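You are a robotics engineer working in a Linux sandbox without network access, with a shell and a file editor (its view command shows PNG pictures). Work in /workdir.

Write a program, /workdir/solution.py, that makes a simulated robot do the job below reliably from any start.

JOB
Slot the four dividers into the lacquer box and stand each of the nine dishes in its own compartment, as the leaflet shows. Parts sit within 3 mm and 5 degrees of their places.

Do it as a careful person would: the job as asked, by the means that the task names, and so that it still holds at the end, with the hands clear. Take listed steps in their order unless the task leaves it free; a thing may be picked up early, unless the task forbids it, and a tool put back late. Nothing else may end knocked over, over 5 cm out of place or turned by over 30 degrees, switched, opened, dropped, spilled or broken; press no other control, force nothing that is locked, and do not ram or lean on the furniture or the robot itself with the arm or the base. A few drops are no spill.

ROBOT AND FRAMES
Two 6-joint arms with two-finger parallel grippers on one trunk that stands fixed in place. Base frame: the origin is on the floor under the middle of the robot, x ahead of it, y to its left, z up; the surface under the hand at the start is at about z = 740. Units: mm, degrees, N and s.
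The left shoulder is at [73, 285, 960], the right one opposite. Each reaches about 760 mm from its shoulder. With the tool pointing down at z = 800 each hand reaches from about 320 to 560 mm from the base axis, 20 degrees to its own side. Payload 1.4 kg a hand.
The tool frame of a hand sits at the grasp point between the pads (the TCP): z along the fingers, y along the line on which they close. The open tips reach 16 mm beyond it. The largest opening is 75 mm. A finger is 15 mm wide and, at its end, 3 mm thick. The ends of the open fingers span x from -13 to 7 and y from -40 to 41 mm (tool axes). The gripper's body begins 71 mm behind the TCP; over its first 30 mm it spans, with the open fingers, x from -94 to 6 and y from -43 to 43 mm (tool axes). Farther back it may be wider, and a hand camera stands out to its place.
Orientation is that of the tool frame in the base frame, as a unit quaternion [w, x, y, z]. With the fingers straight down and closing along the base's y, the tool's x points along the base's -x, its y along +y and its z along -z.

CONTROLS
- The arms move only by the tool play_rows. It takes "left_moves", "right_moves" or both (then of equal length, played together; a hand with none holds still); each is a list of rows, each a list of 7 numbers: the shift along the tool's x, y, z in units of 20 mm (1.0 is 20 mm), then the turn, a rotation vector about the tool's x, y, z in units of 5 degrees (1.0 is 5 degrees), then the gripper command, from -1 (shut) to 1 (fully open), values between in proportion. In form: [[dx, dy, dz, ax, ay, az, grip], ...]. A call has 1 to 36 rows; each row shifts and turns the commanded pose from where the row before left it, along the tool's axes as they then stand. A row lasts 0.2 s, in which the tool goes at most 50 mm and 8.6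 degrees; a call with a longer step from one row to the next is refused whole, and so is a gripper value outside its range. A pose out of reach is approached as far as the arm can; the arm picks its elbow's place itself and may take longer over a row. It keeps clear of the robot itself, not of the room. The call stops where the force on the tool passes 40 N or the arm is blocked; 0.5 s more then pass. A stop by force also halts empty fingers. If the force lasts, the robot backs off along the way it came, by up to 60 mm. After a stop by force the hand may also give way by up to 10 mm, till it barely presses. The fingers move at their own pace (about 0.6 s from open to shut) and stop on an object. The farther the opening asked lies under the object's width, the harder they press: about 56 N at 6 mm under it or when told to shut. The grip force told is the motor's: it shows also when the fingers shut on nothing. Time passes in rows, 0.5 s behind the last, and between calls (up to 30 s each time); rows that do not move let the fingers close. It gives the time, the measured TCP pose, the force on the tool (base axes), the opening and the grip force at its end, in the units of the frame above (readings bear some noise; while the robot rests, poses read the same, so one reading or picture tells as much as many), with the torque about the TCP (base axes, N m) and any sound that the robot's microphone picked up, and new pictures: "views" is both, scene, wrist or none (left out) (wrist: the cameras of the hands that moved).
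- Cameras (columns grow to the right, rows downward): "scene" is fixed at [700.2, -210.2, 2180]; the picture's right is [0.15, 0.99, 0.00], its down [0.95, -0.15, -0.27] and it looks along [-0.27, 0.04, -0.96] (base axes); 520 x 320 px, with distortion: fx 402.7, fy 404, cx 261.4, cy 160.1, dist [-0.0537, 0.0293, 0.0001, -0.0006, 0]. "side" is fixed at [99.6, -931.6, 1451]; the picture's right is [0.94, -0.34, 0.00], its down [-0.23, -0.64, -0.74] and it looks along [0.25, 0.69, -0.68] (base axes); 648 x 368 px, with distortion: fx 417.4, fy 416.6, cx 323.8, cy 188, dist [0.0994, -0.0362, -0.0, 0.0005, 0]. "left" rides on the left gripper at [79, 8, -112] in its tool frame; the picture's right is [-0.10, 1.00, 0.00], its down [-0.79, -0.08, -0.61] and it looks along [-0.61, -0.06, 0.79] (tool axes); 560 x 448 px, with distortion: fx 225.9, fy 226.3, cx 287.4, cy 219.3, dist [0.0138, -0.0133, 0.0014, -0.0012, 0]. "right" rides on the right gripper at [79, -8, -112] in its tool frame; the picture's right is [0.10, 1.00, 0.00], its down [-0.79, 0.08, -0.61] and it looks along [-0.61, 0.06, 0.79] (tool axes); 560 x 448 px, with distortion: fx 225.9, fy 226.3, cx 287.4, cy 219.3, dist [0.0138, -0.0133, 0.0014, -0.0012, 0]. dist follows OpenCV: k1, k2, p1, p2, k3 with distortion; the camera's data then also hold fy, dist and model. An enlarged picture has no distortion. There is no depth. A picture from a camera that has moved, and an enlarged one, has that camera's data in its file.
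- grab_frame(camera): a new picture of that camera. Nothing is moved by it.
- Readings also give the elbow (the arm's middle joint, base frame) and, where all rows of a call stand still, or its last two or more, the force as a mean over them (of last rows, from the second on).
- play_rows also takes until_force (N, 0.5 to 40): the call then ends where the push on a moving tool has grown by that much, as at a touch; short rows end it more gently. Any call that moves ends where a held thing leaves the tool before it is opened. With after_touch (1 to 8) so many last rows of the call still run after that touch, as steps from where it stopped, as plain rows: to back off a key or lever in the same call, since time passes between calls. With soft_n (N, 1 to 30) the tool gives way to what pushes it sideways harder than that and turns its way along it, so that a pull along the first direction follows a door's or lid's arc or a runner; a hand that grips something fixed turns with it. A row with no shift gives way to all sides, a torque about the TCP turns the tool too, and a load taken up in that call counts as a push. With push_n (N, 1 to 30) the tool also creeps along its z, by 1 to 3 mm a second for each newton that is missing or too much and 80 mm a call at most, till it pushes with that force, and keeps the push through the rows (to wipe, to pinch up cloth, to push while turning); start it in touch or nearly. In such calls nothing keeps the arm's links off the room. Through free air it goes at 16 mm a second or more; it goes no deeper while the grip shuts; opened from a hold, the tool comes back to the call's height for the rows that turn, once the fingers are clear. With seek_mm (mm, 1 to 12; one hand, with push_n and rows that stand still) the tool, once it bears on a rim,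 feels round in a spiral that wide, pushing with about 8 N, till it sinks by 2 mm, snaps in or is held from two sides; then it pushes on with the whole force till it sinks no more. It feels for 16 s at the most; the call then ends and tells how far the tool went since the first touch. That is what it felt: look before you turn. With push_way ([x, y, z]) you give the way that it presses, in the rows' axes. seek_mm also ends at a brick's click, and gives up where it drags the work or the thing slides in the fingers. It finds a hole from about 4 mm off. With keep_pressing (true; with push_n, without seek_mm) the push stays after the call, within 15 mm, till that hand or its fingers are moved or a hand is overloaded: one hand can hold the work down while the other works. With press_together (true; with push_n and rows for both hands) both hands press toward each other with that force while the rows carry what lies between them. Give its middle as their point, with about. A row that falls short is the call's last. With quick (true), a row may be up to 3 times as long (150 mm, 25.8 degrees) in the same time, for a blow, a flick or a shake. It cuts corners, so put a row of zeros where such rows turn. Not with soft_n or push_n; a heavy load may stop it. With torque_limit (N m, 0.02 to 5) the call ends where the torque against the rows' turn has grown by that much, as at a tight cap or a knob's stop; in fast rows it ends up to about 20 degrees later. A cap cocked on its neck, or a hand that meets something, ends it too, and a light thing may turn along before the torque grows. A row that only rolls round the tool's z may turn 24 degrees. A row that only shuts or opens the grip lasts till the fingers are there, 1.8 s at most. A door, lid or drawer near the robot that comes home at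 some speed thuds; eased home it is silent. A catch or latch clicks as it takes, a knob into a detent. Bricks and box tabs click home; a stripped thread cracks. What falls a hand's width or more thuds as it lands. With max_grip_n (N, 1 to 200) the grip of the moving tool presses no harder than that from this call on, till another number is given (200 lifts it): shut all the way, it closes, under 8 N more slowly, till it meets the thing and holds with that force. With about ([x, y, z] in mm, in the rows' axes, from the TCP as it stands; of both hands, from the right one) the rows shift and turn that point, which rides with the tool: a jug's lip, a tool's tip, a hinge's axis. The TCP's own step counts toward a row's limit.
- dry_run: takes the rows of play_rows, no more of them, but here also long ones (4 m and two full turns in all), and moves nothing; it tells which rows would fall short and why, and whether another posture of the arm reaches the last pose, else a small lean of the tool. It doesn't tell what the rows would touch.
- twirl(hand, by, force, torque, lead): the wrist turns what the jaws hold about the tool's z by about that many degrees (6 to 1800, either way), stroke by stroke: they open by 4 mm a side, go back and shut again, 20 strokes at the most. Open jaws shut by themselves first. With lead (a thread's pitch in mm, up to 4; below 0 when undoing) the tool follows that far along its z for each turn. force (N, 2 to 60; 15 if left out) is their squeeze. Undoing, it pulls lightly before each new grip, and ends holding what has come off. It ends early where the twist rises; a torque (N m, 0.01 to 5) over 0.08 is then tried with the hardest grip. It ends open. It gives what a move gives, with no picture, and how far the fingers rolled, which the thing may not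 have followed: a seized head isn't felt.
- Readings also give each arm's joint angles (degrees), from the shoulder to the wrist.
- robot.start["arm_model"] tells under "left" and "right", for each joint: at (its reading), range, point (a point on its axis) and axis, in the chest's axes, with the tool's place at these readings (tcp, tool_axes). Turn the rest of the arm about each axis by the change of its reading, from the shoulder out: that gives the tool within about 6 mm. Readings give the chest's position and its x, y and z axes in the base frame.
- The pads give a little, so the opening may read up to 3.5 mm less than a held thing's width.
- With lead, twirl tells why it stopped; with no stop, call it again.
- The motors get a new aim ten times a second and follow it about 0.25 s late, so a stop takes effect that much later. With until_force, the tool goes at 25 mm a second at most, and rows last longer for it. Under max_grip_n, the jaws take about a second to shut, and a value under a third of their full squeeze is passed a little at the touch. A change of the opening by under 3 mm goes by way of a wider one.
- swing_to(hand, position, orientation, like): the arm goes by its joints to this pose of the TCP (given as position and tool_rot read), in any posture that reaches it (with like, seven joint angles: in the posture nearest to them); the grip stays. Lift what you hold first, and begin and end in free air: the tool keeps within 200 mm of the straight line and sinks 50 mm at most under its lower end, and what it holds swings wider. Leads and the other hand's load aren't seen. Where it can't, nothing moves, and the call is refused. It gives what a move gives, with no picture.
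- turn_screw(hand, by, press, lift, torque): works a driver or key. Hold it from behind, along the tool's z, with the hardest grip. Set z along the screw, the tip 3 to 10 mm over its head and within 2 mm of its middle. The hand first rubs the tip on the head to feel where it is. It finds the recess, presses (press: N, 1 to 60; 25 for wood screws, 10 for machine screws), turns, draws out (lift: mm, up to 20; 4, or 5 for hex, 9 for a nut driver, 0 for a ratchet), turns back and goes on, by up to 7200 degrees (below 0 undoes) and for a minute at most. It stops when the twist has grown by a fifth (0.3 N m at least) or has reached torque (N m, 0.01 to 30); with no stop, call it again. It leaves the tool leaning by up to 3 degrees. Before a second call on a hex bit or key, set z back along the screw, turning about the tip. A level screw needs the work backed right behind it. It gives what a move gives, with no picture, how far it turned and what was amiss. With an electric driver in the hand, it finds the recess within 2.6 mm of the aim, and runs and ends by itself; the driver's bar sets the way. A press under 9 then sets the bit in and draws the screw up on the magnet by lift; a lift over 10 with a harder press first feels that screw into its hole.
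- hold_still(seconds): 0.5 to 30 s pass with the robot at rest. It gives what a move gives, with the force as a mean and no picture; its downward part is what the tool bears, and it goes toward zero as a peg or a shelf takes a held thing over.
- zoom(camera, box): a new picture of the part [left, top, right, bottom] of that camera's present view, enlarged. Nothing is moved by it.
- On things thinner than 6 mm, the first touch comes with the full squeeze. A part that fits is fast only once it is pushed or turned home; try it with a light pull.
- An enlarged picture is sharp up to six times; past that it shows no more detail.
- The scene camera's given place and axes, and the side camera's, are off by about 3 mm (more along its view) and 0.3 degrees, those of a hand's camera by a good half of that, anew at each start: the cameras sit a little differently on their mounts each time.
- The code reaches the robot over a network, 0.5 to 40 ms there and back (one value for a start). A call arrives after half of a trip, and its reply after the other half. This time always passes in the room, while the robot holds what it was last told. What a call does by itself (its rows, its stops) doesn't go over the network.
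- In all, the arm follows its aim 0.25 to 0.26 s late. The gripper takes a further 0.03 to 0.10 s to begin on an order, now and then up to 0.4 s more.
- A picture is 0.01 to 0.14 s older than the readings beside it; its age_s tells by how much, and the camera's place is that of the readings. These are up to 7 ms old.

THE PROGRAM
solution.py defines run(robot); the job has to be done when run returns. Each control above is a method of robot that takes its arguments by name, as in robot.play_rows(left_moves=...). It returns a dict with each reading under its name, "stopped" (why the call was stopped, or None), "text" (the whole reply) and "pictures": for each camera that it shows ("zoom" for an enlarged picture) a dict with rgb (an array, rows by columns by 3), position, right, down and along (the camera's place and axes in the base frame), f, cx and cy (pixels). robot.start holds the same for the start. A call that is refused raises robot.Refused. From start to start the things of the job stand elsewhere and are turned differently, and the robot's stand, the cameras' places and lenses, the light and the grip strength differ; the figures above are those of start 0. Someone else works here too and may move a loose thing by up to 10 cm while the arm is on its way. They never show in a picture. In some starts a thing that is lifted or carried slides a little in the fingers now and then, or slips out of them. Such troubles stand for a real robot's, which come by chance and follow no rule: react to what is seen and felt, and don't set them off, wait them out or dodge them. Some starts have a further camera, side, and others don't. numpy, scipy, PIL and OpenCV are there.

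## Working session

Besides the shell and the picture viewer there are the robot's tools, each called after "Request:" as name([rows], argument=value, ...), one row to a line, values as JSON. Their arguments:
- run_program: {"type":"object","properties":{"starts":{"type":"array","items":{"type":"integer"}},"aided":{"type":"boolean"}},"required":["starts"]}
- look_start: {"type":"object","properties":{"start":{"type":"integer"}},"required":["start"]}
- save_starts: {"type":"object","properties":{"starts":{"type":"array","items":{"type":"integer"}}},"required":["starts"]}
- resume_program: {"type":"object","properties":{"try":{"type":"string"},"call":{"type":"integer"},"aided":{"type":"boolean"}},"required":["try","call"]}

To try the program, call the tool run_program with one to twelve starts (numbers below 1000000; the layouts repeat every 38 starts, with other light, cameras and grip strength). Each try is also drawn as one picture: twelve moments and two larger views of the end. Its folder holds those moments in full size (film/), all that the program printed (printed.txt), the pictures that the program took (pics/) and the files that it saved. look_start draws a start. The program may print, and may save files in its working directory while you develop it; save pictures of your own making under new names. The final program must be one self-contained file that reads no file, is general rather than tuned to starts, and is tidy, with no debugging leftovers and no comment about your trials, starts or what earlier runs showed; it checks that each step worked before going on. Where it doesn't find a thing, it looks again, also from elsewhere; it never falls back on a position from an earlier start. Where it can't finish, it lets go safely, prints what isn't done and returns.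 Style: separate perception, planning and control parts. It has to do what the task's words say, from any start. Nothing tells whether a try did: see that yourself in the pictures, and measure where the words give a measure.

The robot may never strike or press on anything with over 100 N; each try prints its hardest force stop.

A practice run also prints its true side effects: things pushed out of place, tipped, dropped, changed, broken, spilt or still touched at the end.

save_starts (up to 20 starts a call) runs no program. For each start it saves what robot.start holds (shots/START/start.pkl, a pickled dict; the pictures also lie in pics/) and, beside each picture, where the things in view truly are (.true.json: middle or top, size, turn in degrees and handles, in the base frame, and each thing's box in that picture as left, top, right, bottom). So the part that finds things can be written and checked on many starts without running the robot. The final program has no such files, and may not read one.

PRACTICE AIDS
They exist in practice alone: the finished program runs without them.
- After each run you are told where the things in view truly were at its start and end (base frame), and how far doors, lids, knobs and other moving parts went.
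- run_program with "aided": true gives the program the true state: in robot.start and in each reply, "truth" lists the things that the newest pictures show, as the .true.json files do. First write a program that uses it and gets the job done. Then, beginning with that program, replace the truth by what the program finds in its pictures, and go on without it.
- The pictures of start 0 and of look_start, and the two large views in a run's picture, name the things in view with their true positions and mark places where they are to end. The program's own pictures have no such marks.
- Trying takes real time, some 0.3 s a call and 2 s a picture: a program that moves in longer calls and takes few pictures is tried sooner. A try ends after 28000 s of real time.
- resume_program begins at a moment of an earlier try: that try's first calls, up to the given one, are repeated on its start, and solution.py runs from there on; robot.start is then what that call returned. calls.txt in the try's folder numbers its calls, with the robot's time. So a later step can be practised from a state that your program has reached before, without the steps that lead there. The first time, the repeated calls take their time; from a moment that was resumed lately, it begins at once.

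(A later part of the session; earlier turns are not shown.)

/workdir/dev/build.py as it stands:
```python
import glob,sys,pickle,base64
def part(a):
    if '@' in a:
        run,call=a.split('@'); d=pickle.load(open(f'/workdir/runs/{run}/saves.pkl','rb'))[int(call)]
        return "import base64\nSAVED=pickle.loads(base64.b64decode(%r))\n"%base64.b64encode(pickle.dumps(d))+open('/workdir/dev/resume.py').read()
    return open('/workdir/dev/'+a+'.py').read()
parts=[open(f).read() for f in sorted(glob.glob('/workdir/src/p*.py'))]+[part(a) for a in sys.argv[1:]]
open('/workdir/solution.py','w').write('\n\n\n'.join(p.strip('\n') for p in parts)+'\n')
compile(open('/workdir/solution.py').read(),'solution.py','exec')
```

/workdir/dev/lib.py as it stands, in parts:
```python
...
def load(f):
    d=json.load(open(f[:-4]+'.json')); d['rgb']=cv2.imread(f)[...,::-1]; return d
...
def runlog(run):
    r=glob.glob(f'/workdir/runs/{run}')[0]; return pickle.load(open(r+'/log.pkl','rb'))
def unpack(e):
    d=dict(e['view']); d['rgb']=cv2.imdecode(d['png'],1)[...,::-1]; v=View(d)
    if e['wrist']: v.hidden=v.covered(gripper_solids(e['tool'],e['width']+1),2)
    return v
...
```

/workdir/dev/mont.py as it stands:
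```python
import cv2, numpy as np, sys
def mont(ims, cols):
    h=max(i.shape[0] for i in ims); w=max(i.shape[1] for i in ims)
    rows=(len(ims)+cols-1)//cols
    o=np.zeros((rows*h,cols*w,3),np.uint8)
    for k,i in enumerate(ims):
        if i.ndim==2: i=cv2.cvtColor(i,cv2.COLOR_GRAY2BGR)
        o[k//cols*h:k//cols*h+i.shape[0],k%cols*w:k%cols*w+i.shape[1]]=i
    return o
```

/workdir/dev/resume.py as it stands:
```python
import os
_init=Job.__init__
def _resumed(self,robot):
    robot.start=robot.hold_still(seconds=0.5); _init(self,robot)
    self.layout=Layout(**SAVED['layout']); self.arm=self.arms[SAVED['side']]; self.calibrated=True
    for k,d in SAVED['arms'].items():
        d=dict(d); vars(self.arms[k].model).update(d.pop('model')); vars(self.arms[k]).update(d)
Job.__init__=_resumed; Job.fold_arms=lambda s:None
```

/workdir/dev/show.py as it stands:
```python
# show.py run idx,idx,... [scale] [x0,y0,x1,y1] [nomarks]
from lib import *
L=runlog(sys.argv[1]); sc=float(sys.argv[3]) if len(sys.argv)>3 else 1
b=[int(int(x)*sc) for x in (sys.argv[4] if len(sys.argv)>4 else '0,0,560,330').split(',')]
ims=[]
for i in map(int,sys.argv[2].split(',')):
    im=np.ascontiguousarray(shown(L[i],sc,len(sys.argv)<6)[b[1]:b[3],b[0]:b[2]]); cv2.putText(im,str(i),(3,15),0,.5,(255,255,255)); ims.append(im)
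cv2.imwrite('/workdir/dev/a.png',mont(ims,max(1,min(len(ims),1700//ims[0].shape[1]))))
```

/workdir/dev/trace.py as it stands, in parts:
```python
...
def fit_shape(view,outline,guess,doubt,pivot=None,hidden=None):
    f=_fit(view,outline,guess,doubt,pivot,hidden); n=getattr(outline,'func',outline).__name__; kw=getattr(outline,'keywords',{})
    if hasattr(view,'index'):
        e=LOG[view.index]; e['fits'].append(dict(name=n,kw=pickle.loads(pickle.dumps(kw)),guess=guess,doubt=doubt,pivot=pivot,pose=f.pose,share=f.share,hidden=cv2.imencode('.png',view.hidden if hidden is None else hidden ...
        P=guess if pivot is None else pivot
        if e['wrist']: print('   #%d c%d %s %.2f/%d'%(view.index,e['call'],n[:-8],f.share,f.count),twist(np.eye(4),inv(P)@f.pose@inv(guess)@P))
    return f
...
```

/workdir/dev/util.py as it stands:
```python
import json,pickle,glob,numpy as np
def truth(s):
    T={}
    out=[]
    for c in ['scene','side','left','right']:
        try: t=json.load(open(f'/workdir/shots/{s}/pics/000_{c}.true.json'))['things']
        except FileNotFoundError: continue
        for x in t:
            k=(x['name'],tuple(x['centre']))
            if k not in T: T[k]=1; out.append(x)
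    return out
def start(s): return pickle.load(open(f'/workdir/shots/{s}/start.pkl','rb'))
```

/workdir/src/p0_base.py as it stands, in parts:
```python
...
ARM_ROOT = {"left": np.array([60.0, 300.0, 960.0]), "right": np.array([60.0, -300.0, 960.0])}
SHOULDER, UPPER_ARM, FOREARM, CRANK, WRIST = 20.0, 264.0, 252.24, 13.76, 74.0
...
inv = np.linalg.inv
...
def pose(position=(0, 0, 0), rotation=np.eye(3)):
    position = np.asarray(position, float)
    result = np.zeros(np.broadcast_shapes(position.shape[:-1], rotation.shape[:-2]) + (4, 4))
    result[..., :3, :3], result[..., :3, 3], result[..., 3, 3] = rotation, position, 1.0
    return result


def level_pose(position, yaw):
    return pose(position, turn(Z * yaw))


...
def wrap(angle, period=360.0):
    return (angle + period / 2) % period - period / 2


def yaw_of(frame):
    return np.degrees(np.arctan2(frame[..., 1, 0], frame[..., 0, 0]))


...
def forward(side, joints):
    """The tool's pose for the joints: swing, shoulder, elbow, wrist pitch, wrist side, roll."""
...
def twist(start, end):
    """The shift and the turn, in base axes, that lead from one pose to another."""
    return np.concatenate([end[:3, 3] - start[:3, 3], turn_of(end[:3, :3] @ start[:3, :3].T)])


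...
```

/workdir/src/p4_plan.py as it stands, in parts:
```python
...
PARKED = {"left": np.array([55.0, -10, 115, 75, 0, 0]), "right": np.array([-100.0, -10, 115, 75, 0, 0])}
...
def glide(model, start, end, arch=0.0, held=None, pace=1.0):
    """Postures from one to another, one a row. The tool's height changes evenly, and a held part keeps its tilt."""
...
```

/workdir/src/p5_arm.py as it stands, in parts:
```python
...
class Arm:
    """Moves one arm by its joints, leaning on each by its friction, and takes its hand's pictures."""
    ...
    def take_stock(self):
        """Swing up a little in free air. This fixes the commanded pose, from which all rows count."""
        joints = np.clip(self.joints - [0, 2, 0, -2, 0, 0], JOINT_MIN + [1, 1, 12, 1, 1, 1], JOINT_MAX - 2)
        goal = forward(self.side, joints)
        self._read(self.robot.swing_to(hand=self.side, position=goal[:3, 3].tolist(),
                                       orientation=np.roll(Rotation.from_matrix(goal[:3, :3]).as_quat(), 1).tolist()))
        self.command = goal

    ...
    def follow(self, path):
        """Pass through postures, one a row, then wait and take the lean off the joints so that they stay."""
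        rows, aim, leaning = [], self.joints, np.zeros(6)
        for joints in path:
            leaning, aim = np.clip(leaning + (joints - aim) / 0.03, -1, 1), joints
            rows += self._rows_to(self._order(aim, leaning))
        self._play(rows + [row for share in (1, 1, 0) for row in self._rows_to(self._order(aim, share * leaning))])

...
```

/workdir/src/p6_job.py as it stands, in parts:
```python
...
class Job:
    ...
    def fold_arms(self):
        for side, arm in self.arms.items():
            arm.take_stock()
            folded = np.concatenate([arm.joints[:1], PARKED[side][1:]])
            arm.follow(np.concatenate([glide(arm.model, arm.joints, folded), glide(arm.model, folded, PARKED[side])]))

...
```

```bash
cd /workdir; grep -v like runs/018_start41/printed.txt | grep -B22 -A5 -m1 "^REL slow" | cut -c1-170;  grep -v like runs/018_start41/printed.txt | grep -B16 -A3 -m1 "^REL same" | cut -c1-170; cd dev; python3 - <<'EOF'
from lib import *
S=pickle.load(open('../runs/018_start41/saves.pkl','rb'))
for c,d in list(S.items())[::3]: print(c,d['arms']['left']['droop'],d['arms']['right']['droop'],d['arms']['left']['joints'])
EOF
```

```text
   #27 c121 box 0.93/338 [ 0.3   0.49 -0.15 -0.02  0.03 -0.08]
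      step [ 0.03  0.13 -1.35  0.64 -0.01 -0.03] miss [ 3.27  2.77  3.41 -0.14 -0.07 -0.41] F [-3.  2. -1.]
      step [ 0.02  1.07 -0.84  1.07  0.12 -0.  ] miss [-0.85  2.87 -2.89 -0.2   1.23 -0.35] F [-3.  1. -2.]
      step [ 0.    0.02 -1.07  0.62 -0.01  0.62] miss [ 2.39  2.73  1.85 -0.36  0.8   0.24] F [ 0. -0. -2.]
      step [-0.   -1.34  3.57 -3.    0.1  -0.3 ] miss [ 0.47  3.1  -1.67 -0.07  0.05 -0.01] F [ 2. -2. -0.]
   #28 c126 dish 1.00/49 [ 0.   -0.    0.02 -0.    0.02  0.  ]
   #28 c126 box 0.95/328 [ 0.06  0.08  0.06  0.06 -0.04 -0.1 ]
      step [-0.18  0.11 -0.69  1.    0.2   0.08] miss [-0.45  1.94  0.08  0.14  0.57 -0.11] F [-3.  2.  0.]
      step [ 0.16  0.02 -0.88  0.61 -0.22 -0.39] miss [ 1.7   3.32  3.89  0.09  0.29 -0.38] F [-1.  1. -0.]
      step [ 0.03  0.98 -0.9   0.71  0.01  0.7 ] miss [-0.02  2.76 -1.02 -0.23  1.08  0.31] F [-2.  1. -2.]
      step [ 0.12  0.14 -0.81  0.66 -0.28 -0.02] miss [ 1.03  3.01  1.29 -0.49  1.05  0.31] F [-6.  4. -1.]
   #29 c131 dish 1.00/49 [ 0.04  0.   -0.   -0.    0.01  0.  ]
   #29 c131 box 0.97/333 [-0.44 -0.28 -0.29 -0.08  0.09  0.17]
      step [-0.06 -0.91  2.4  -2.29  0.19 -0.71] miss [ 0.88  3.94 -1.33 -0.1   0.18 -0.22] F [ 0. -0. -1.]
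      step [ 0.05  0.08 -0.23  0.77  0.   -0.09] miss [-1.8   4.14 -1.51 -0.15  0.8  -0.25] F [-3.  3. -0.]
      step [-0.27  0.04 -0.56  0.43  0.33 -0.  ] miss [-0.56  2.92  0.56  0.17  0.76 -0.41] F [-5.  3.  0.]
      step [ 0.29  0.05 -0.64  0.27 -0.51  0.  ] miss [ 1.58  4.09  3.09 -0.28  0.38 -0.29] F [-1.  0. -0.]
   #30 c136 box 0.96/333 [-0.22  0.4   1.02 -0.25  0.16 -0.29]
   #30 c136 dish 1.00/49 [-0.06  0.    0.06 -0.    0.01  0.  ]
   grip 61.0 -> 61.0
   #31 c139 box 0.96/359 [-0.26  1.03  0.99 -0.33  0.18 -0.33]
   #31 c139 dish 0.95/100 [ 2.1   4.64 -0.01  0.18  0.11  0.  ]
REL slow pre hand [1.9 4.  6.3] [-0.2  0.4] dish [1.8 4. ] | post hand [ 7.9  6.  13.1] [-0.1 -0.4] dish [2.  4.8]
      step [ 0.23 -1.65 -8.23  9.81 -0.06 -0.02] miss [-1.74  2.26  0.97 -0.03 -0.07 -0.19] F [ 2. -1.  1.]
   #32 c141 box 0.89/385 [ 0.51  1.52  0.33  0.08 -0.21 -0.17]
   #32 c141 dish 0.98/113 [ 2.2   4.51  0.04  0.13 -0.01  0.  ]
 STOOD egg roll [4.76 1.82 0.04] 0.1 true [5.25 2.59]
FETCH_DISH egg roll c141
   #61 c278 box 0.98/331 [ 0.17 -0.34  0.15 -0.01  0.01  0.09]
      step [ 0.06  1.03 -1.43  1.18  0.12  0.3 ] miss [ 0.64  4.07  0.76 -0.31  1.14 -0.11] F [-5.  2.  0.]
      step [ 0.01 -1.16  3.03 -2.88  0.1  -0.12] miss [ 0.66  4.65 -1.81 -0.05  0.16 -0.17] F [-0. -1. -2.]
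      step [-0.06  0.1  -0.73  1.37 -0.   -0.19] miss [-1.85  3.88 -0.14 -0.09  0.89 -0.42] F [-3.  2. -2.]
      step [ 0.01 -0.02 -0.7  -0.08 -0.    0.31] miss [ 2.67  4.29  3.58 -0.09  0.11 -0.12] F [ 2. -1. -0.]
   #62 c283 dish 0.98/48 [-0.37 -0.    0.35  0.   -0.03  0.  ]
   #62 c283 box 0.97/335 [ 0.18  0.11 -0.01  0.04  0.01 -0.01]
      step [-0.02  0.99 -0.71  0.99  0.   -0.2 ] miss [-1.37  3.62 -2.43 -0.15  1.36 -0.33] F [-4.  1. -0.]
      step [ 0.05 -1.28  2.68 -2.63  0.09  0.3 ] miss [-0.1   4.27 -2.34 -0.01  0.15  0.03] F [ 4. -3. -1.]
      step [-0.1   0.19 -0.66  1.05  0.   -0.  ] miss [-1.8   3.15 -1.57 -0.09  0.73 -0.07] F [-2.  2. -0.]
      step [-0.06 -0.07 -0.73  0.05  0.02 -0.2 ] miss [ 2.64  3.39  2.75  0.09 -0.02 -0.31] F [ 2. -1. -0.]
   #63 c288 box 0.95/329 [-0.16 -0.91  0.84 -0.23  0.13 -0.14]
   #63 c288 dish 0.98/48 [-0.27  0.    0.24 -0.   -0.03 -0.  ]
   grip 61.0 -> 61.0
   #64 c290 box 0.94/360 [-0.42  0.69  1.01 -0.26  0.17 -0.3 ]
   #64 c290 dish 0.98/100 [ 1.13  4.39 -0.    0.22 -0.07  0.  ]
REL same pre hand [2.6 4.1 5.3] [0.1 0. ] dish [2.4 4.1] | post hand [3.1 4.4 6.9] [ 0.1 -0. ] dish [1.2 4.5]
      step [ 0.18 -2.11 -7.69  9.82 -0.02 -0.19] miss [-2.05  2.09 -0.09 -0.04  0.02  0.02] F [ 4. -4.  0.]
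   #65 c292 box 0.89/395 [-0.24  1.46 -0.42 -0.02 -0.19 -0.06]
   #65 c292 dish 0.99/112 [1.06 4.31 0.02 0.06 0.05 0.  ]
1 [-0.06 -0.12  0.14 -0.26  0.07  0.07] [-0.01 -0.04  0.16 -0.35  0.04  0.03] [ 54.69 -10.4  115.29  74.6    0.2    0.31]
75 [-0.03 -0.04  0.12 -0.23  0.07 -0.03] [ 0.01 -0.03  0.07 -0.14 -0.09 -0.03] [ 54.71 -10.38 115.03  74.93   0.2    0.8 ]
232 [-0.1  -0.25  0.38 -0.29 -0.   -0.12] [-0.05  0.03 -0.06  0.01 -0.07 -0.02] [-32.98  58.02  52.11  52.7   -1.9   -6.18]
387 [-0.04 -0.36  0.71 -0.42 -0.05 -0.23] [-0.05  0.01 -0.25  0.07 -0.06 -0.02] [ 54.63 -10.4  114.89  74.99   0.31   0.8 ]
490 [-0.13 -0.23  0.5  -0.32 -0.02 -0.1 ] [ 0.01  0.02 -0.18  0.09 -0.06 -0.07] [-33.68  55.37  57.18  49.59  -1.7   -5.7 ]
```

```bash
cd /workdir; awk '/FETCH_DISH egg roll c216/,/FETCH_DISH egg roll c292/' runs/017_start45/printed.txt | cut -c1-260 | grep -v "like\|^Setback"; awk '/FETCH_DISH egg roll c240/,/FETCH_DISH egg roll c257/' runs/017_start62/printed.txt | cut -c1-150; grep CAL runs/017*/printed.txt | cut -c6-; cd dev; python3 - <<'EOF'
from lib import *
L=runlog('017_start45')
for i in range(65,76): print(i,L[i]['joints'],L[i]['tool'][:3,3])
L=runlog('017_start62')
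for i in (72,): print(i,L[i]['joints'],L[i]['tool'][:3,3],L[i]['dishes']['egg roll'][:3,3],L[i]['fits'][-1]['pose'][:3,3])
EOF
python3 show.py 017_start45 67,68,71,72,73,74 1.3 70,20,490,300
```

```text
FETCH_DISH egg roll c216
 PLAN None
 PLAN right lean 57 cost 28.4 firm 0 yaw 0 at [-4.98  0.   30.33] via [ 668. -364.  742.]
   #65 c220 dish 0.92/160 [11.35 -7.28 -5.81 -0.7   3.56 -0.  ]
      step [-0.56  3.53 -1.18 -3.6  -0.03  0.01] miss [-3.55 -1.09 -2.4  -0.05 -0.84 -0.37] F [-4.  0. -0.]
      step [-0.07  0.3  -1.51  0.69  0.41  0.01] miss [-0.9  -0.99  3.27  0.1  -1.38 -0.09] F [ 4. -1. -0.]
      step [-0.04 -0.15 -1.12  1.    0.42  0.39] miss [ 0.56 -0.64 10.41 -0.04 -1.68  0.44] F [ 5.  0. -0.]
      step [-0.09  1.74 -1.38  0.71  0.09 -0.41] miss [-1.46 -0.92 -2.56  0.47 -0.62  0.21] F [ 4. -0. -2.]
      step [ 0.22  3.56 -1.32 -2.71 -0.71  0.02] miss [ 0.65 -0.61  2.89  0.02 -1.04 -0.16] F [-5.  1.  1.]
   !! 226 {} stopped in row 5 (right hand): the force on the tool passed its limit at 40 N (the readings are from after the stop); the commanded pose is now the measured one
TROUBLE c226 the right arm was stopped: stopped in row 5 (right hand): the force on the tool passed its limit at 40 N (the readings are from after the stop); the commanded pose is now the measured one
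SURVEY #66 c240 box [411.03   1.13] 2.2 bars 0 + 4 dishes 9 placed 1 leaflet True |blac[-0.3  0.4]
FETCH_DISH egg roll c240
 PLAN None
 PLAN right lean 57 cost 28.5 firm 0 yaw 0 at [-4.98  0.   30.33] via [ 668. -368.  742.]
   #67 c243 dish 0.91/159 [ 9.52 -8.38 -5.81 -0.71  3.58 -0.  ]
      step [ -0.75   9.33 -10.89   3.9    0.47   0.31] miss [ -7.55  -1.19 -22.47   0.22   2.5   -0.14] F [ 5. -1. -1.]
      step [ 0.1  -1.72  1.39 -1.51  0.51  0.09] miss [-2.61  0.97 -7.38  0.21  0.64  0.43] F [ 9. -1. -1.]
      step [-0.1  -0.39 -0.09 -0.59 -0.3   0.02] miss [ 0.41 -1.57 -0.13 -0.08 -0.4   0.09] F [-0. -1.  1.]
      step [ 0.01  3.5   0.31 -2.78  0.31  0.28] miss [-3.19 -0.28 -5.93 -0.03  0.6   0.52] F [ 4.  1. -0.]
      step [ 0.03 -1.42  2.07 -2.33 -0.02 -0.29] miss [ 0.56 -0.16  3.16  0.01 -1.07  0.37] F [-8.  2.  0.]
      step [-0.07 -0.26  1.43  0.22  0.04 -0.  ] miss [-4.89 -0.35 -5.22  0.19  0.32  0.33] F [-1.  0. -0.]
      step [-0.04 -0.21  0.49 -1.51  0.26  0.09] miss [-1.69 -0.54 -1.52  0.11 -0.91  0.56] F [ 6. -1.  1.]
   #68 c251 dish 0.95/154 [ 1.74 -0.28 -0.06 -0.64 -0.88 -0.  ]
      step [ 0.2  -0.92  0.09  0.2  -1.09 -0.38] miss [-1.42 -0.89  8.31 -0.22 -1.48 -0.36] F [-12.   0.   2.]
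   !! 253 {} stopped in row 10 (right hand): the force on the tool passed its limit at 40 N (the readings are from after the stop); the commanded pose is now the measured one
TROUBLE c253 the right arm was stopped: stopped in row 10 (right hand): the force on the tool passed its limit at 40 N (the readings are from after the stop); the commanded pose is now the measured one
SURVEY #69 c267 box [411.03   1.14] 2.2 bars 0 + 4 dishes 9 placed 1 leaflet True |blac[-0.3  0.4]
FETCH_DISH egg roll c267
 PLAN None
 PLAN right lean 59 cost 28.5 firm 0 yaw 0 at [-4.95  0.   31.98] via [ 668. -304.  742.]
   #70 c270 dish 0.88/160 [ 7.07 -7.51 -5.8  -0.58  3.45 -0.  ]
      step [-0.78  5.93 -6.2   0.09 -0.07  0.31] miss [ 1.32 -2.12 -1.49 -0.32 -0.26 -0.45] F [ 4. -1. -1.]
      step [-0.03 -0.1   0.5   0.6   0.29  0.01] miss [-2.05 -1.18 -6.07 -0.07  0.72 -0.22] F [-0. -0.  0.]
      step [-0.07 -0.98  0.   -0.1   0.29  0.  ] miss [ 0.88 -1.55  6.16 -0.04 -0.37 -0.04] F [-7.  1.  1.]
      step [-0.09  1.45 -0.93  0.29  0.5  -0.  ] miss [-0.45 -1.07 -5.22  0.31  0.41  0.29] F [ 5. -0. -1.]
      step [-0.11 -0.69  0.42  0.23  0.5   0.3 ] miss [-0.85 -1.06 -0.76  0.3   0.33  0.77] F [-5.  1.  0.]
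      step [ 0.26  3.64 -0.89 -3.22 -1.29 -0.3 ] miss [ 1.09 -1.69  2.36 -0.15 -0.05 -0.23] F [-0. -0.  0.]
   #71 c277 dish 0.96/154 [ 1.07  0.94 -0.23 -0.68 -0.95  0.  ]
      step [-0.14  0.9  -1.5  -0.2   0.59  0.2 ] miss [ 3.38 -3.01  3.91 -0.11 -0.88  0.23] F [3. 0. 0.]
      step [ 0.1  -0.32 -0.78  1.64  0.03  0.02] miss [ 2.92 -1.65  8.36 -0.06 -0.36  0.36] F [ 3. -0.  0.]
      step [-0.1   0.54  0.41  0.69  0.59  0.37] miss [-2.46 -0.81 -3.41  0.12  1.22  0.96] F [-1.  0. -1.]
      step [ 0.18  0.22 -0.45 -0.52 -0.9  -0.39] miss [ 0.22 -1.25 -1.1  -0.1   0.54  0.17] F [ 8. -1.  0.]
   #72 c282 dish 0.96/154 [ 1.98  0.37  0.39  0.01 -0.06 -0.  ]
   grip 0 -> 50.2
      step [ 0.1  -4.38 -0.38  4.21  0.03 -0.28] miss [ 8.41 -1.59  3.39 -0.02  0.7   0.12] F [ 0. -0. -1.]
DELIVER_DISH egg roll c284
   #73 c286 dish 0.89/123 [-3.36 -1.63 -0.3   0.93 -2.91  0.  ]
      step [ 0.2   2.3   0.02 -1.98 -0.11 -0.21] miss [-1.36 -0.38 -0.48 -0.14 -0.48 -0.12] F [-0. -0. -1.]
      step [-0.06  4.21  0.07 -4.11  0.   -0.31] miss [-1.9  -0.66 -1.33  0.13 -0.31 -0.34] F [ 0.  1. -1.]
      step [-0.12  1.52  0.04 -1.89 -0.02 -0.5 ] miss [-1.24 -1.43  0.62  0.54 -0.66 -0.74] F [-1.  1. -0.]
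   grip 61.0 -> 61.0
      step [ 0.05 -7.53 -0.14  7.48 -0.1  -0.08] miss [-1.37  0.28 -0.39  0.06 -0.2   0.05] F [-0.  1.  0.]
   #74 c292 dish 0.94/161 [ 5.12  1.13 -3.99 -1.33  2.5  -0.  ]
 STOOD egg roll [ 168.57 -315.85  -12.29] 2.0 true [ 170.3  -310.89]
FETCH_DISH egg roll c292
FETCH_DISH egg roll c240
 PLAN right lean 55 cost 20.5 firm 1 yaw 19 at [ 0.  0. 26.] via None
 PLAN right lean 55 cost 19.6 firm 1 yaw 19 at [ 0.  0. 26.] via [ 556. -300.  742.]
   #72 c243 dish 0.93/159 [12.97 -9.43 -5.06  0.18  3.56 -0.  ]
      like True 0.69 carrot 0.79
TROUBLE c243 the right arm cannot reach there
Setback: the right arm cannot reach there
SURVEY #73 c257 box [470.14 -91.46] -0.9 bars 0 + 4 dishes 9 placed 1 leaflet True |blac[-0.1 -0.5]
FETCH_DISH egg roll c257
017_start41/printed.txt:CAL right 8 [-0.29  0.1   0.04  1.12  0.67 -0.46  4.07  6.07 -2.27  0.08  0.4  -0.59 -0.06 -0.19 -0.  ]
017_start41/printed.txt:CAL left 8 [  0.62   0.01   0.35  -3.16  -0.39  -0.78 -14.23   5.74  -0.02   0.04  -0.52  -0.29   0.02   0.02   0.03]
017_start45/printed.txt:CAL right 8 [-0.19 -0.1   1.06  3.54 -0.37 -4.4  11.33 -4.82 -3.31 -0.5   1.05  0.02 -0.21  0.05  0.04]
017_start45/printed.txt:CAL left 8 [-0.07  0.07  0.2   0.12  0.85  4.11 -4.04 -0.74 -0.66 -0.24 -0.14 -0.61 -0.07  0.08 -0.06]
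017_start50/printed.txt:CAL right 8 [ 0.06  0.59 -0.25  2.16 -1.15 -1.65 11.46  2.73  0.62 -0.13 -0.14  0.1  -0.02  0.18  0.04]
017_start50/printed.txt:CAL left 8 [-0.53 -0.31  0.8   0.44  2.18  0.38  7.95  1.48 -0.03  0.44 -0.35 -0.59 -0.02  0.06  0.  ]
017_start62/printed.txt:CAL right 8 [-0.27  0.1   0.11  4.1  -0.12 -1.73 20.11  5.11 -3.14  0.1   0.2  -0.33 -0.    0.08  0.03]
017_start62/printed.txt:CAL left 8 [-0.64  0.38 -0.42 -2.19  2.33 -0.53 -6.01  3.5   0.66  0.23 -0.16  0.17  0.14 -0.13  0.02]
65 [-5.47 75.37 35.29  8.31  5.11  7.58] [ 770.45 -361.54  820.65]
66 [-99.78 -10.29 115.33  74.82  -0.38  -0.51] [  45.65 -465.84  970.07]
67 [-5.47 73.77 38.59  6.4   4.92  7.6 ] [ 767.93 -361.99  821.01]
68 [-6.3  82.61 33.31  1.81  6.19  8.1 ] [ 775.48 -369.69  769.26]
69 [-100.11  -10.12  114.9    75.01   -0.2    -0.12] [  44.77 -466.81  971.32]
70 [-5.31 71.37 44.1   1.01  5.08  7.39] [ 768.7  -359.44  825.35]
71 [-6.13 80.62 37.01 -1.1   5.3   7.7 ] [ 775.8  -369.87  774.67]
72 [-6.09 81.95 34.68  0.5   5.6   7.9 ] [ 776.19 -368.67  770.97]
73 [ -0.01  44.18  97.08 -24.62   0.21   4.52] [ 655.71 -306.37  827.89]
74 [ -0.02  44.66  96.96 -25.42   0.08   3.5 ] [ 657.54 -306.04  826.52]
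75 [-0.   65.71 40.21 38.81  0.39  4.49] [ 669.22 -305.73  823.23]
72 [-10.2   77.95  29.89  18.31  24.81  20.2 ] [ 757.2  -362.17  811.13] [ 766.74 -361.32  742.  ] [ 779.99 -366.41  737.01]
```

View /workdir/dev/a.png

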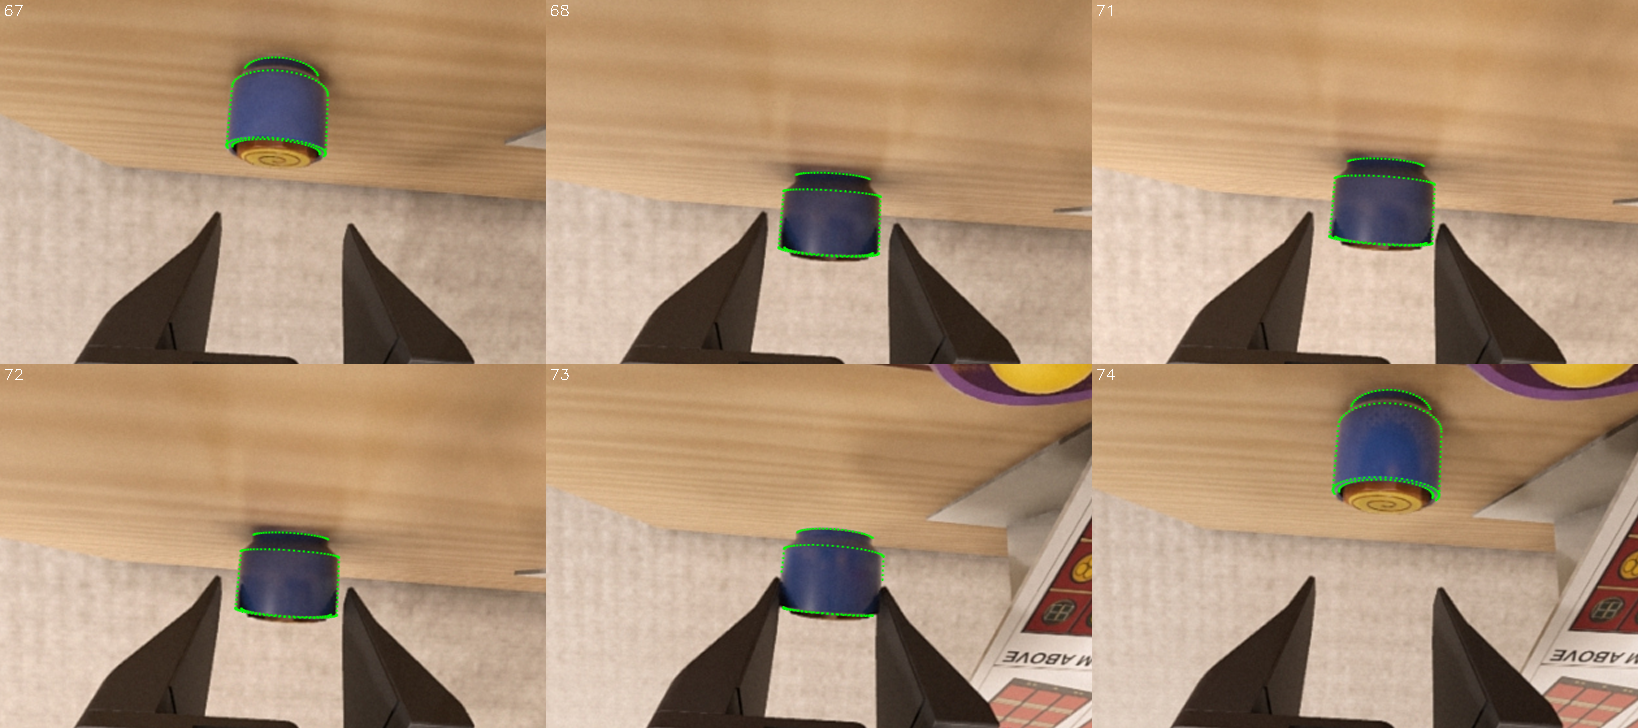

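```bash
cd /workdir/dev; python3 - <<'EOF'
from lib import *
out=[]
for s in range(38):
    T=util.truth(s); R=[]
    for t in T:
        if 'dish' in t['name']:
            c=np.array(t['centre']); R.append((round(min(np.hypot(*(c-ARM_ROOT[k])[:2]) for k in ARM_ROOT)),t['name'][:4],tuple(c[:2].astype(int).tolist())))
    R.sort(reverse=True); out.append((R[0],R[1][0],R[-1],s))
for o in sorted(out,reverse=True)[:22]: print(o)
EOF
```

```text
((742, 'fish', (801, -270)), 649, (324, 'kelp', (383, -280)), 12)
((735, 'blac', (793, -356)), 573, (221, 'praw', (280, -284)), 28)
((730, 'egg ', (787, -362)), 567, (314, 'lotu', (374, -306)), 7)
((726, 'fish', (753, -517)), 664, (277, 'praw', (330, -236)), 34)
((719, 'carr', (779, -320)), 645, (308, 'salm', (366, -332)), 6)
((711, 'lotu', (727, -546)), 708, (270, 'praw', (330, -316)), 24)
((698, 'kelp', (755, -364)), 570, (280, 'salm', (340, -286)), 9)
((695, 'kelp', (754, -332)), 649, (321, 'lotu', (381, -294)), 10)
((691, 'fish', (751, -324)), 625, (247, 'lotu', (280, -413)), 36)
((673, 'egg ', (732, -266)), 595, (289, 'kelp', (348, -274)), 3)
((671, 'ches', (730, -267)), 630, (298, 'praw', (344, -209)), 2)
((668, 'salm', (712, -446)), 560, (182, 'egg ', (230, -235)), 1)
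((667, 'egg ', (726, -333)), 536, (185, 'blac', (230, -373)), 27)
((664, 'egg ', (723, -335)), 456, (178, 'praw', (230, -246)), 18)
((661, 'egg ', (649, 1)), 642, (270, 'praw', (330, -302)), 17)
((656, 'fish', (692, -477)), 614, (320, 'lotu', (380, -297)), 22)
((639, 'salm', (697, -255)), 539, (288, 'blac', (343, -356)), 37)
((629, 'ches', (685, -374)), 542, (249, 'kelp', (286, -404)), 20)
((625, 'egg ', (665, -143)), 611, (325, 'lotu', (380, -245)), 32)
((622, 'carr', (660, -463)), 583, (266, 'kelp', (315, -375)), 5)
((614, 'kelp', (674, -316)), 473, (185, 'carr', (245, -309)), 35)
((611, 'egg ', (671, -302)), 596, (223, 'lotu', (280, -265)), 25)
```

```bash
cd /workdir/dev; cat > t18.py <<'EOF'
from lib import *
def data(run):
    L=runlog(run); T={}; out=[]
    for i,e in enumerate(L):
        T.update({t['name']:t for t in e['truth']})
        if not e['wrist']: continue
        F={f['name']:f for f in sorted(e['fits'],key=lambda f:f['share'])}
        if 'box_outline' in F and F['box_outline']['share']>0.8:
            b=T['lacquer box']; P=level_pose((*b['centre'][:2],740),wrap(b['yaw'],90)); out.append((i,e['side'],'box',e['joints'],P@inv(F['box_outline']['pose'])@e['tool'],e['tool'],e['held'] is not None))
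        elif 'dish_outline' in F and e['held'] is None and F['dish_outline']['share']>0.85:
            f=F['dish_outline']; v=unpack(e); g=fit_shape(v,partial(dish_outline,**f['kw']),f['pose'],(2,2,2,4,4,.01),f['pose']@pose(Z*20)).pose
            c=min((np.array(t['centre'])-20*Z for n,t in T.items() if 'dish' in n),key=lambda c:np.linalg.norm(c-g[:3,3]))
            out.append((i,e['side'],'dish',e['joints'],level_pose(c,yaw_of(g))@inv(g)@e['tool'],e['tool'],False))
    return out
if __name__=='__main__':
  for run in sys.argv[2:]:
    D=[d for d in data(run) if d[1]==sys.argv[1]]; D.sort(key=lambda d:180-d[3][1:4].sum())
    print(run); last=-99
    for i,s,k,q,P,M,h in D:
        lean=180-q[1:4].sum()
        if lean-last<(2 if lean<35 else 0): continue
        last=lean; N=forward(s,q); R=level_pose((0,0,0),-q[0])
        print('%3d %4s %d lean %3d'%(i,k,h,lean),q.round().astype(int),'nominal',twist(R@N,R@P).round(1),'model',twist(R@M,R@P).round(1))
EOF
python3 t18.py right 017_start45 017_start41 017_start62 | sed 's/  */ /g'
```

```text
017_start45
 7 box 0 lean 4 [ 33 50 67 59 0 -18] nominal [-5.7 -9.7 -3.1 -0. 4.4 -4.8] model [ 6.4 -1.1 1.8 -0.1 -0.1 -0.1]
 2 box 0 lean 7 [47 50 53 68 4 48] nominal [-14. -11.9 -7.7 0.2 5.1 -4.6] model [ 2.8 -1.4 -1. 0.1 0.7 0.1]
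143 box 1 lean 10 [ 41 30 108 31 0 14] nominal [-11.3 -11.5 -5.7 0.5 4.5 -4.6] model [ 5.7 -2.6 0.4 0. -0.1 -0. ]
122 dish 0 lean 13 [-24 45 90 33 1 9] nominal [-3. 9.5 -2.1 2. 3.9 -4.5] model [ 6.4 7.2 4.7 1.3 -0.8 -0. ]
 88 dish 0 lean 15 [ -5 48 70 47 -10 -39] nominal [ 1.9 3.3 -4.5 1.5 4.4 -4.4] model [ 7.4 6.8 4.2 0.7 0.8 -0. ]
132 box 0 lean 17 [50 31 95 37 -1 4] nominal [-13. -12.3 -9.1 1. 4.7 -4.4] model [ 4. -2.6 -0.6 -0. 0.2 0.1]
 8 box 0 lean 19 [ 42 28 102 30 -1 3] nominal [-10.9 -11.3 -9.2 1.1 4.4 -4.3] model [ 4.9 -2.4 -0. -0.1 -0.2 0.2]
105 box 0 lean 22 [42 39 85 34 3 13] nominal [-11.1 -11.3 -10.2 1.5 5. -4.3] model [ 4.7 -2. 0. 0.1 0.2 0.1]
102 box 1 lean 24 [42 38 88 30 3 12] nominal [-11. -12.2 -10.8 1.6 4.9 -4.2] model [ 4.8 -2.9 0.1 0.1 0.1 0.1]
 50 dish 0 lean 28 [ -3 19 119 13 2 8] nominal [-1.6 3. -7.2 3.1 4.4 -4.2] model [ 8. 5.1 4.7 1.2 -0.3 -0. ]
 78 box 1 lean 33 [35 43 81 22 7 18] nominal [ -9.1 -9.9 -13.7 2.2 5.4 -3.7] model [ 4.8 -1.1 0.3 0. 0.3 0.4]
 79 box 1 lean 35 [34 46 87 12 10 18] nominal [ -9.3 -10. -14. 2.4 5.5 -3.5] model [ 4.9 -1.2 0.1 0.2 0.2 0.4]
 80 box 1 lean 35 [34 46 87 12 9 17] nominal [ -9.3 -10. -13.8 2.4 5.5 -3.5] model [ 4.8 -1.2 0.2 0.2 0.2 0.4]
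 75 dish 0 lean 35 [ 0 66 40 39 0 4] nominal [-8.9 3. -8.4 1.8 4.1 -4. ] model [-2.4 6.4 5.9 -0.5 -0.4 0. ]
 81 box 0 lean 35 [34 42 83 20 9 17] nominal [ -8.7 -10.7 -13.6 2.3 5.5 -3.7] model [ 5. -1.9 0.7 0.1 0.2 0.3]
 65 dish 0 lean 61 [-5 75 35 8 5 8] nominal [-10.7 1.8 -18.6 4.9 0.9 -2.5] model [-8.9 4.4 2.6 1.2 -4.1 -0. ]
 67 dish 0 lean 61 [-5 74 39 6 5 8] nominal [ -8.9 3.1 -18.7 4.9 1. -2.5] model [-7.1 5.7 2.6 1.1 -4. -0. ]
 68 dish 0 lean 62 [-6 83 33 2 6 8] nominal [ -6.8 4.3 -18.1 5.4 2.6 -2.4] model [-5. 6.8 3.2 1.6 -2.5 -0. ]
 72 dish 0 lean 62 [-6 82 35 1 6 8] nominal [ -5.4 1.9 -18.3 5.3 2.7 -2.4] model [-3.7 4.5 3.2 1.5 -2.3 -0. ]
 71 dish 0 lean 63 [-6 81 37 -1 5 8] nominal [ -3.5 2.4 -18.1 5.4 2.7 -2.3] model [-1.9 4.9 3.5 1.6 -2.3 -0. ]
 70 dish 0 lean 63 [-5 71 44 1 5 7] nominal [ -6.4 2.5 -18.9 4.9 0.9 -2.3] model [-4.9 5.1 2.7 1. -4. -0. ]
 74 dish 0 lean 63 [ 0 45 97 -25 0 4] nominal [ -1.3 1.6 -16. 4.6 2.4 -2.4] model [ 2.1 4.9 4.9 0.8 -2.1 -0. ]
017_start41
 7 box 0 lean 0 [ 32 54 62 64 -1 -20] nominal [-1. -3.3 -0.6 0.5 1. -1.1] model [-2.1 -6.9 1.2 -0.2 -0. -0.4]
 2 box 0 lean 4 [46 52 51 73 3 46] nominal [-3.5 -4.2 -2.8 1. 1.3 -1.2] model [-4.5 -6. -0.2 0.2 0.1 -0.2]
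136 box 0 lean 8 [41 52 63 57 0 8] nominal [-3.4 -4. -2.3 0.9 1.2 -0.9] model [-5.1 -6.2 0.1 0.1 0.1 -0.3]
159 dish 0 lean 10 [-31 26 109 35 -1 1] nominal [-0.5 4.5 -0.5 1.2 1.1 -0.6] model [ 4.5 -3.7 1.9 0.3 0. 0. ]
128 box 1 lean 15 [48 61 57 47 0 2] nominal [-4.3 -5. -4.4 0.7 1.5 -1. ] model [-6. -6.2 -1.3 -0.1 0.5 -0.4]
103 dish 0 lean 19 [36 62 56 43 4 14] nominal [-3.3 -5.2 -3.5 1.6 1.1 -0.5] model [-4.5 -7.7 0. 0.7 0. -0. ]
 53 box 1 lean 30 [42 57 56 36 4 8] nominal [-4.1 -6.4 -5.5 0.7 1.5 -0.7] model [-5.9 -8. -1. -0.2 0.4 -0.4]
 54 box 1 lean 33 [41 56 68 22 5 8] nominal [-4.1 -5.2 -5.7 0.7 1.5 -0.5] model [-5.8 -6.8 -1. -0.2 0.4 -0.2]
 73 dish 0 lean 49 [ 0 74 46 11 15 14] nominal [-2.6 -2.2 -4.8 1.8 -1.7 0. ] model [-1.7 -7.4 1.2 0.9 -2.9 0. ]
 72 dish 0 lean 49 [ 0 74 46 10 15 13] nominal [-2. -3.1 -4.8 2.5 -1.7 -0. ] model [-1.1 -8.2 1.2 1.6 -2.9 -0. ]
 75 box 1 lean 49 [ 36 42 107 -19 -3 -6] nominal [-2.4 -4. -6.4 0.8 1.2 0. ] model [-4.6 -6.6 -0.4 0. 0.1 0. ]
 74 box 1 lean 50 [ 37 35 107 -13 -6 -4] nominal [-2.6 -5.8 -6.5 0.8 1.2 -0.1] model [-5.1 -8.3 -0.3 0. 0.2 -0. ]
 78 box 1 lean 53 [ 37 43 110 -26 -4 -7] nominal [-1.4 -5.6 -6.3 0.8 0.8 0.1] model [-3.8 -8.2 0. -0. -0.2 0.1]
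 77 box 1 lean 53 [ 36 43 110 -26 -4 -7] nominal [-1.5 -4.2 -6.3 0.7 0.8 0.3] model [-3.9 -6.7 -0. -0.1 -0.2 0.3]
 76 box 1 lean 53 [ 36 43 110 -26 -4 -7] nominal [-1.4 -3.8 -6.3 0.7 0.8 0.2] model [-3.9 -6.4 -0.1 -0.1 -0.2 0.2]
 79 box 0 lean 53 [ 36 35 110 -18 -3 -6] nominal [-2.2 -5.2 -6.1 0.8 1.3 0. ] model [-4.7 -7.8 0.2 0. 0.2 0. ]
017_start62
 6 box 0 lean 4 [37 47 73 55 0 22] nominal [-5.1 -9.7 -1.6 0. 4.5 -2.2] model [-5.2 -1.1 0.1 0.1 0.1 -0.1]
 2 box 0 lean 7 [32 45 63 65 4 46] nominal [-5.7 -7.9 -3.2 -0. 4.4 -2.1] model [-5.3 -2.9 -0.3 0.4 0.6 0.1]
 24 box 1 lean 9 [11 45 86 39 28 78] nominal [-3.4 -2.1 -5.6 0.2 5.3 -1.8] model [-4.6 -0.7 0.3 0.2 0.1 0.1]
 8 box 0 lean 19 [ 28 25 108 28 0 1] nominal [-3.6 -6.4 -5.9 0.4 4.3 -2. ] model [-5.1 -1.1 0.4 -0. -0.1 0. ]
 56 box 1 lean 23 [31 66 45 45 4 11] nominal [-7.2 -8.8 -9.3 0.7 4.9 -2. ] model [-8.6 -1.6 -1.6 0.2 0.4 -0. ]
 66 dish 0 lean 26 [30 62 56 35 8 20] nominal [-6.5 -9.8 -9. 1. 4.2 -1.9] model [-7.9 -2.5 0. 0.4 -0.4 -0. ]
 61 box 1 lean 29 [30 54 59 37 4 11] nominal [ -4.8 -9.5 -10.2 0.9 4.9 -1.8] model [-6.7 -2.3 -0.7 0.2 0.3 0. ]
 5 box 0 lean 34 [28 37 91 17 0 1] nominal [ -2.9 -7.1 -11.2 0.8 4.6 -2. ] model [-4.6 -1. -1.2 -0. 0.3 -0.1]
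 80 dish 0 lean 53 [-10 78 29 19 25 21] nominal [-15.7 1. -15.8 3.2 1.3 -1.2] model [-20.6 -5.2 0.4 2. -3.9 0. ]
 72 dish 0 lean 53 [-10 78 30 18 25 20] nominal [-15. 1.3 -14.5 3.1 1.4 -1.2] model [-19.9 -4.9 1.7 1.9 -3.7 0. ]
 78 dish 0 lean 54 [-10 77 31 17 25 21] nominal [-14.9 0.6 -19.2 3.1 1.7 -1.2] model [-19.9 -5.6 -2.9 1.9 -3.4 0. ]
 82 dish 0 lean 54 [-10 77 31 17 25 21] nominal [-14.2 0.1 -16.8 3.2 1.6 -1.2] model [-19.3 -6.1 -0.4 2. -3.5 0. ]
 92 dish 0 lean 54 [-10 78 29 18 25 20] nominal [-16.4 0.1 -16.3 3.3 1.5 -1.2] model [-21.6 -6.1 0.2 2.1 -3.7 0. ]
 86 dish 0 lean 54 [-10 77 31 17 25 20] nominal [-14.5 1.7 -18.2 3. 1.8 -1.2] model [-19.7 -4.5 -1.7 1.8 -3.3 0. ]
 84 dish 0 lean 55 [-10 76 31 17 25 20] nominal [-15.5 1.8 -19.8 2.7 2.3 -1.2] model [-20.8 -4.4 -3.3 1.5 -2.8 0. ]
 88 dish 0 lean 55 [-10 78 30 17 25 21] nominal [-16.6 0.7 -18.6 3. 1.9 -1.2] model [-21.9 -5.5 -2. 1.8 -3.3 0. ]
 90 dish 0 lean 55 [-10 77 30 18 25 20] nominal [-12.5 1.9 -12.1 2.1 3.4 -1.3] model [-17.7 -4.3 4.5 0.9 -1.7 0. ]
 74 dish 0 lean 55 [-10 77 30 17 25 21] nominal [-15.4 0.3 -19.1 2.7 2.2 -1.2] model [-20.6 -5.9 -2.4 1.5 -3. 0. ]
 76 dish 0 lean 56 [-10 75 31 17 25 21] nominal [-11.6 2.8 -17. 1.9 4.6 -1.3] model [-17.1 -3.4 -0.1 0.7 -0.5 -0. ]
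```

```bash
cd /workdir/dev; cat > exp4.py <<'EOF'
_rd=Arm._read
def _read(self,reply):
    _rd(self,reply); self.raw=reply
Arm._read=_read
def work(self):
    self.fold_arms()
    for side,arm in self.arms.items():
        sw=-25 if side=='right' else 15; sign=-1 if side=='left' else 1
        arm.take_stock()
        for el in (90,60,50,45,40,35,30,26,22,19,45):
            sh=88-(el-CRANK)/2; q=np.array([sw,sh,el,120-sh-el,0,0.])
            try: arm.follow(glide(arm.model,arm.joints,q,pace=1 if el==90 else .5))
            except Trouble: pass
            r=arm.raw; told=(np.delete(r[f"{side}_joint angles"],2)-[0,0,0,0,90,0])*[sign,1,1,1,-sign,-sign]
            P=pose(r[side+'_position'],Rotation.from_quat(np.roll(r[side+'_tool_rot'],-1)).as_matrix()); R=level_pose((0,0,0),-sw)
            print(side[0],el,(told-q).round(1),'fk',twist(R@forward(side,told),R@P).round(1),'vs cmd',twist(R@forward(side,q),R@P)[[0,2,4]].round(1),arm.force.round())
        arm.follow(glide(arm.model,arm.joints,PARKED[side]))
Job.work=work
EOF
python3 build.py trace exp4
```

```text
(no output)
```

Request:
run_program(starts=[41,62], aided=true)

```text
start 41: the program ran to its end; ended at 113 s after 33 calls; force stops 0; side effects: none; picture: runs/019_start41/film.png
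truly, at the start (base frame, mm): lacquer box middle [415.0, 1.0, 755.0], turned -87.0 degrees; plain divider middle [465.0, 310.0, 755.0], turned 0.0 degrees; black divider middle [465.0, 360.0, 755.0], turned 0.0 degrees; plain divider middle [465.0, 210.0, 755.0], turned 0.0 degrees; black divider middle [465.0, 260.0, 755.0], turned 0.0 degrees; black bean dish middle [563.0, -436.0, 760.0], turned 100.0 degrees; egg roll dish middle [732.0, -266.0, 760.0], turned -129.0 degrees; kelp roll dish middle [348.0, -274.0, 764.0], turned -16.0 degrees; fish cake dish middle [553.0, -290.0, 764.0], turned -40.0 degrees; prawn dish middle [348.0, -192.0, 764.0], turned 58.0 degrees; chestnut dish middle [476.0, -448.0, 760.0], turned 53.0 degrees; lotus root dish middle [463.0, -248.0, 764.0], turned -166.0 degrees; salmon roe dish middle [595.0, -40.0, 760.0], turned 117.0 degrees; carrot dish middle [363.0, -480.0, 760.0], turned 106.0 degrees; divider tray middle [465.0, 285.0, 746.0], turned -90.0 degrees; serving tray middle [448.0, -274.0, 746.0], turned -90.0 degrees
truly, at the end (base frame, mm): lacquer box middle [415.0, 1.0, 755.0], turned -87.0 degrees; plain divider middle [465.0, 310.0, 755.0], turned 0.0 degrees; black divider middle [465.0, 360.0, 755.0], turned 0.0 degrees; plain divider middle [465.0, 210.0, 755.0], turned 0.0 degrees; black divider middle [465.0, 260.0, 755.0], turned 0.0 degrees; black bean dish middle [563.0, -436.0, 760.0], turned 100.0 degrees; egg roll dish middle [732.0, -266.0, 760.0], turned -129.0 degrees; kelp roll dish middle [348.0, -274.0, 764.0], turned -16.0 degrees; fish cake dish middle [553.0, -290.0, 764.0], turned -40.0 degrees; prawn dish middle [348.0, -192.0, 764.0], turned 58.0 degrees; chestnut dish middle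 [476.0, -448.0, 760.0], turned 53.0 degrees; lotus root dish middle [463.0, -248.0, 764.0], turned -166.0 degrees; salmon roe dish middle [595.0, -40.0, 760.0], turned 117.0 degrees; carrot dish middle [363.0, -480.0, 760.0], turned 106.0 degrees; divider tray middle [465.0, 285.0, 746.0], turned -90.0 degrees

start 62: the program ran to its end; ended at 103 s after 32 calls; force stops 2, the hardest at 40 N; side effects: none; picture: runs/019_start62/film.png
truly, at the start (base frame, mm): lacquer box middle [466.0, -95.0, 755.0], turned -91.0 degrees; plain divider middle [503.0, 222.0, 755.0], turned -3.0 degrees; black divider middle [505.0, 272.0, 755.0], turned -3.0 degrees; plain divider middle [498.0, 122.0, 755.0], turned -3.0 degrees; black divider middle [500.0, 172.0, 755.0], turned -3.0 degrees; black bean dish middle [490.0, -471.0, 764.0], turned 160.0 degrees; egg roll dish middle [765.0, -366.0, 760.0], turned -79.0 degrees; kelp roll dish middle [442.0, -367.0, 764.0], turned -102.0 degrees; fish cake dish middle [522.0, -560.0, 760.0], turned -122.0 degrees; prawn dish middle [330.0, -316.0, 762.0], turned 117.0 degrees; chestnut dish middle [615.0, -375.0, 764.0], turned 95.0 degrees; lotus root dish middle [727.0, -546.0, 760.0], turned 29.0 degrees; salmon roe dish middle [372.0, -576.0, 760.0], turned -89.0 degrees; carrot dish middle [649.0, -198.0, 760.0], turned -17.0 degrees; divider tray middle [501.0, 197.0, 746.0], turned -93.0 degrees; serving tray middle [515.0, -375.0, 746.0], turned -90.0 degrees
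truly, at the end (base frame, mm): lacquer box middle [466.0, -95.0, 755.0], turned -91.0 degrees; plain divider middle [503.0, 222.0, 755.0], turned -3.0 degrees; black divider middle [505.0, 272.0, 755.0], turned -3.0 degrees; plain divider middle [498.0, 122.0, 755.0], turned -3.0 degrees; black divider middle [500.0, 172.0, 755.0], turned -3.0 degrees; black bean dish middle [490.0, -471.0, 764.0], turned 160.0 degrees; egg roll dish middle [765.0, -366.0, 760.0], turned -79.0 degrees; kelp roll dish middle [442.0, -367.0, 764.0], turned -102.0 degrees; fish cake dish middle [522.0, -560.0, 760.0], turned -122.0 degrees; prawn dish middle [330.0, -316.0, 762.0], turned 117.0 degrees; chestnut dish middle [615.0, -375.0, 764.0], turned 95.0 degrees; lotus root dish middle [727.0, -546.0, 760.0], turned 29.0 degrees; salmon roe dish middle [372.0, -576.0, 760.0], turned -89.0 degrees; carrot dish middle [649.0, -198.0, 760.0], turned -17.0 degrees
```

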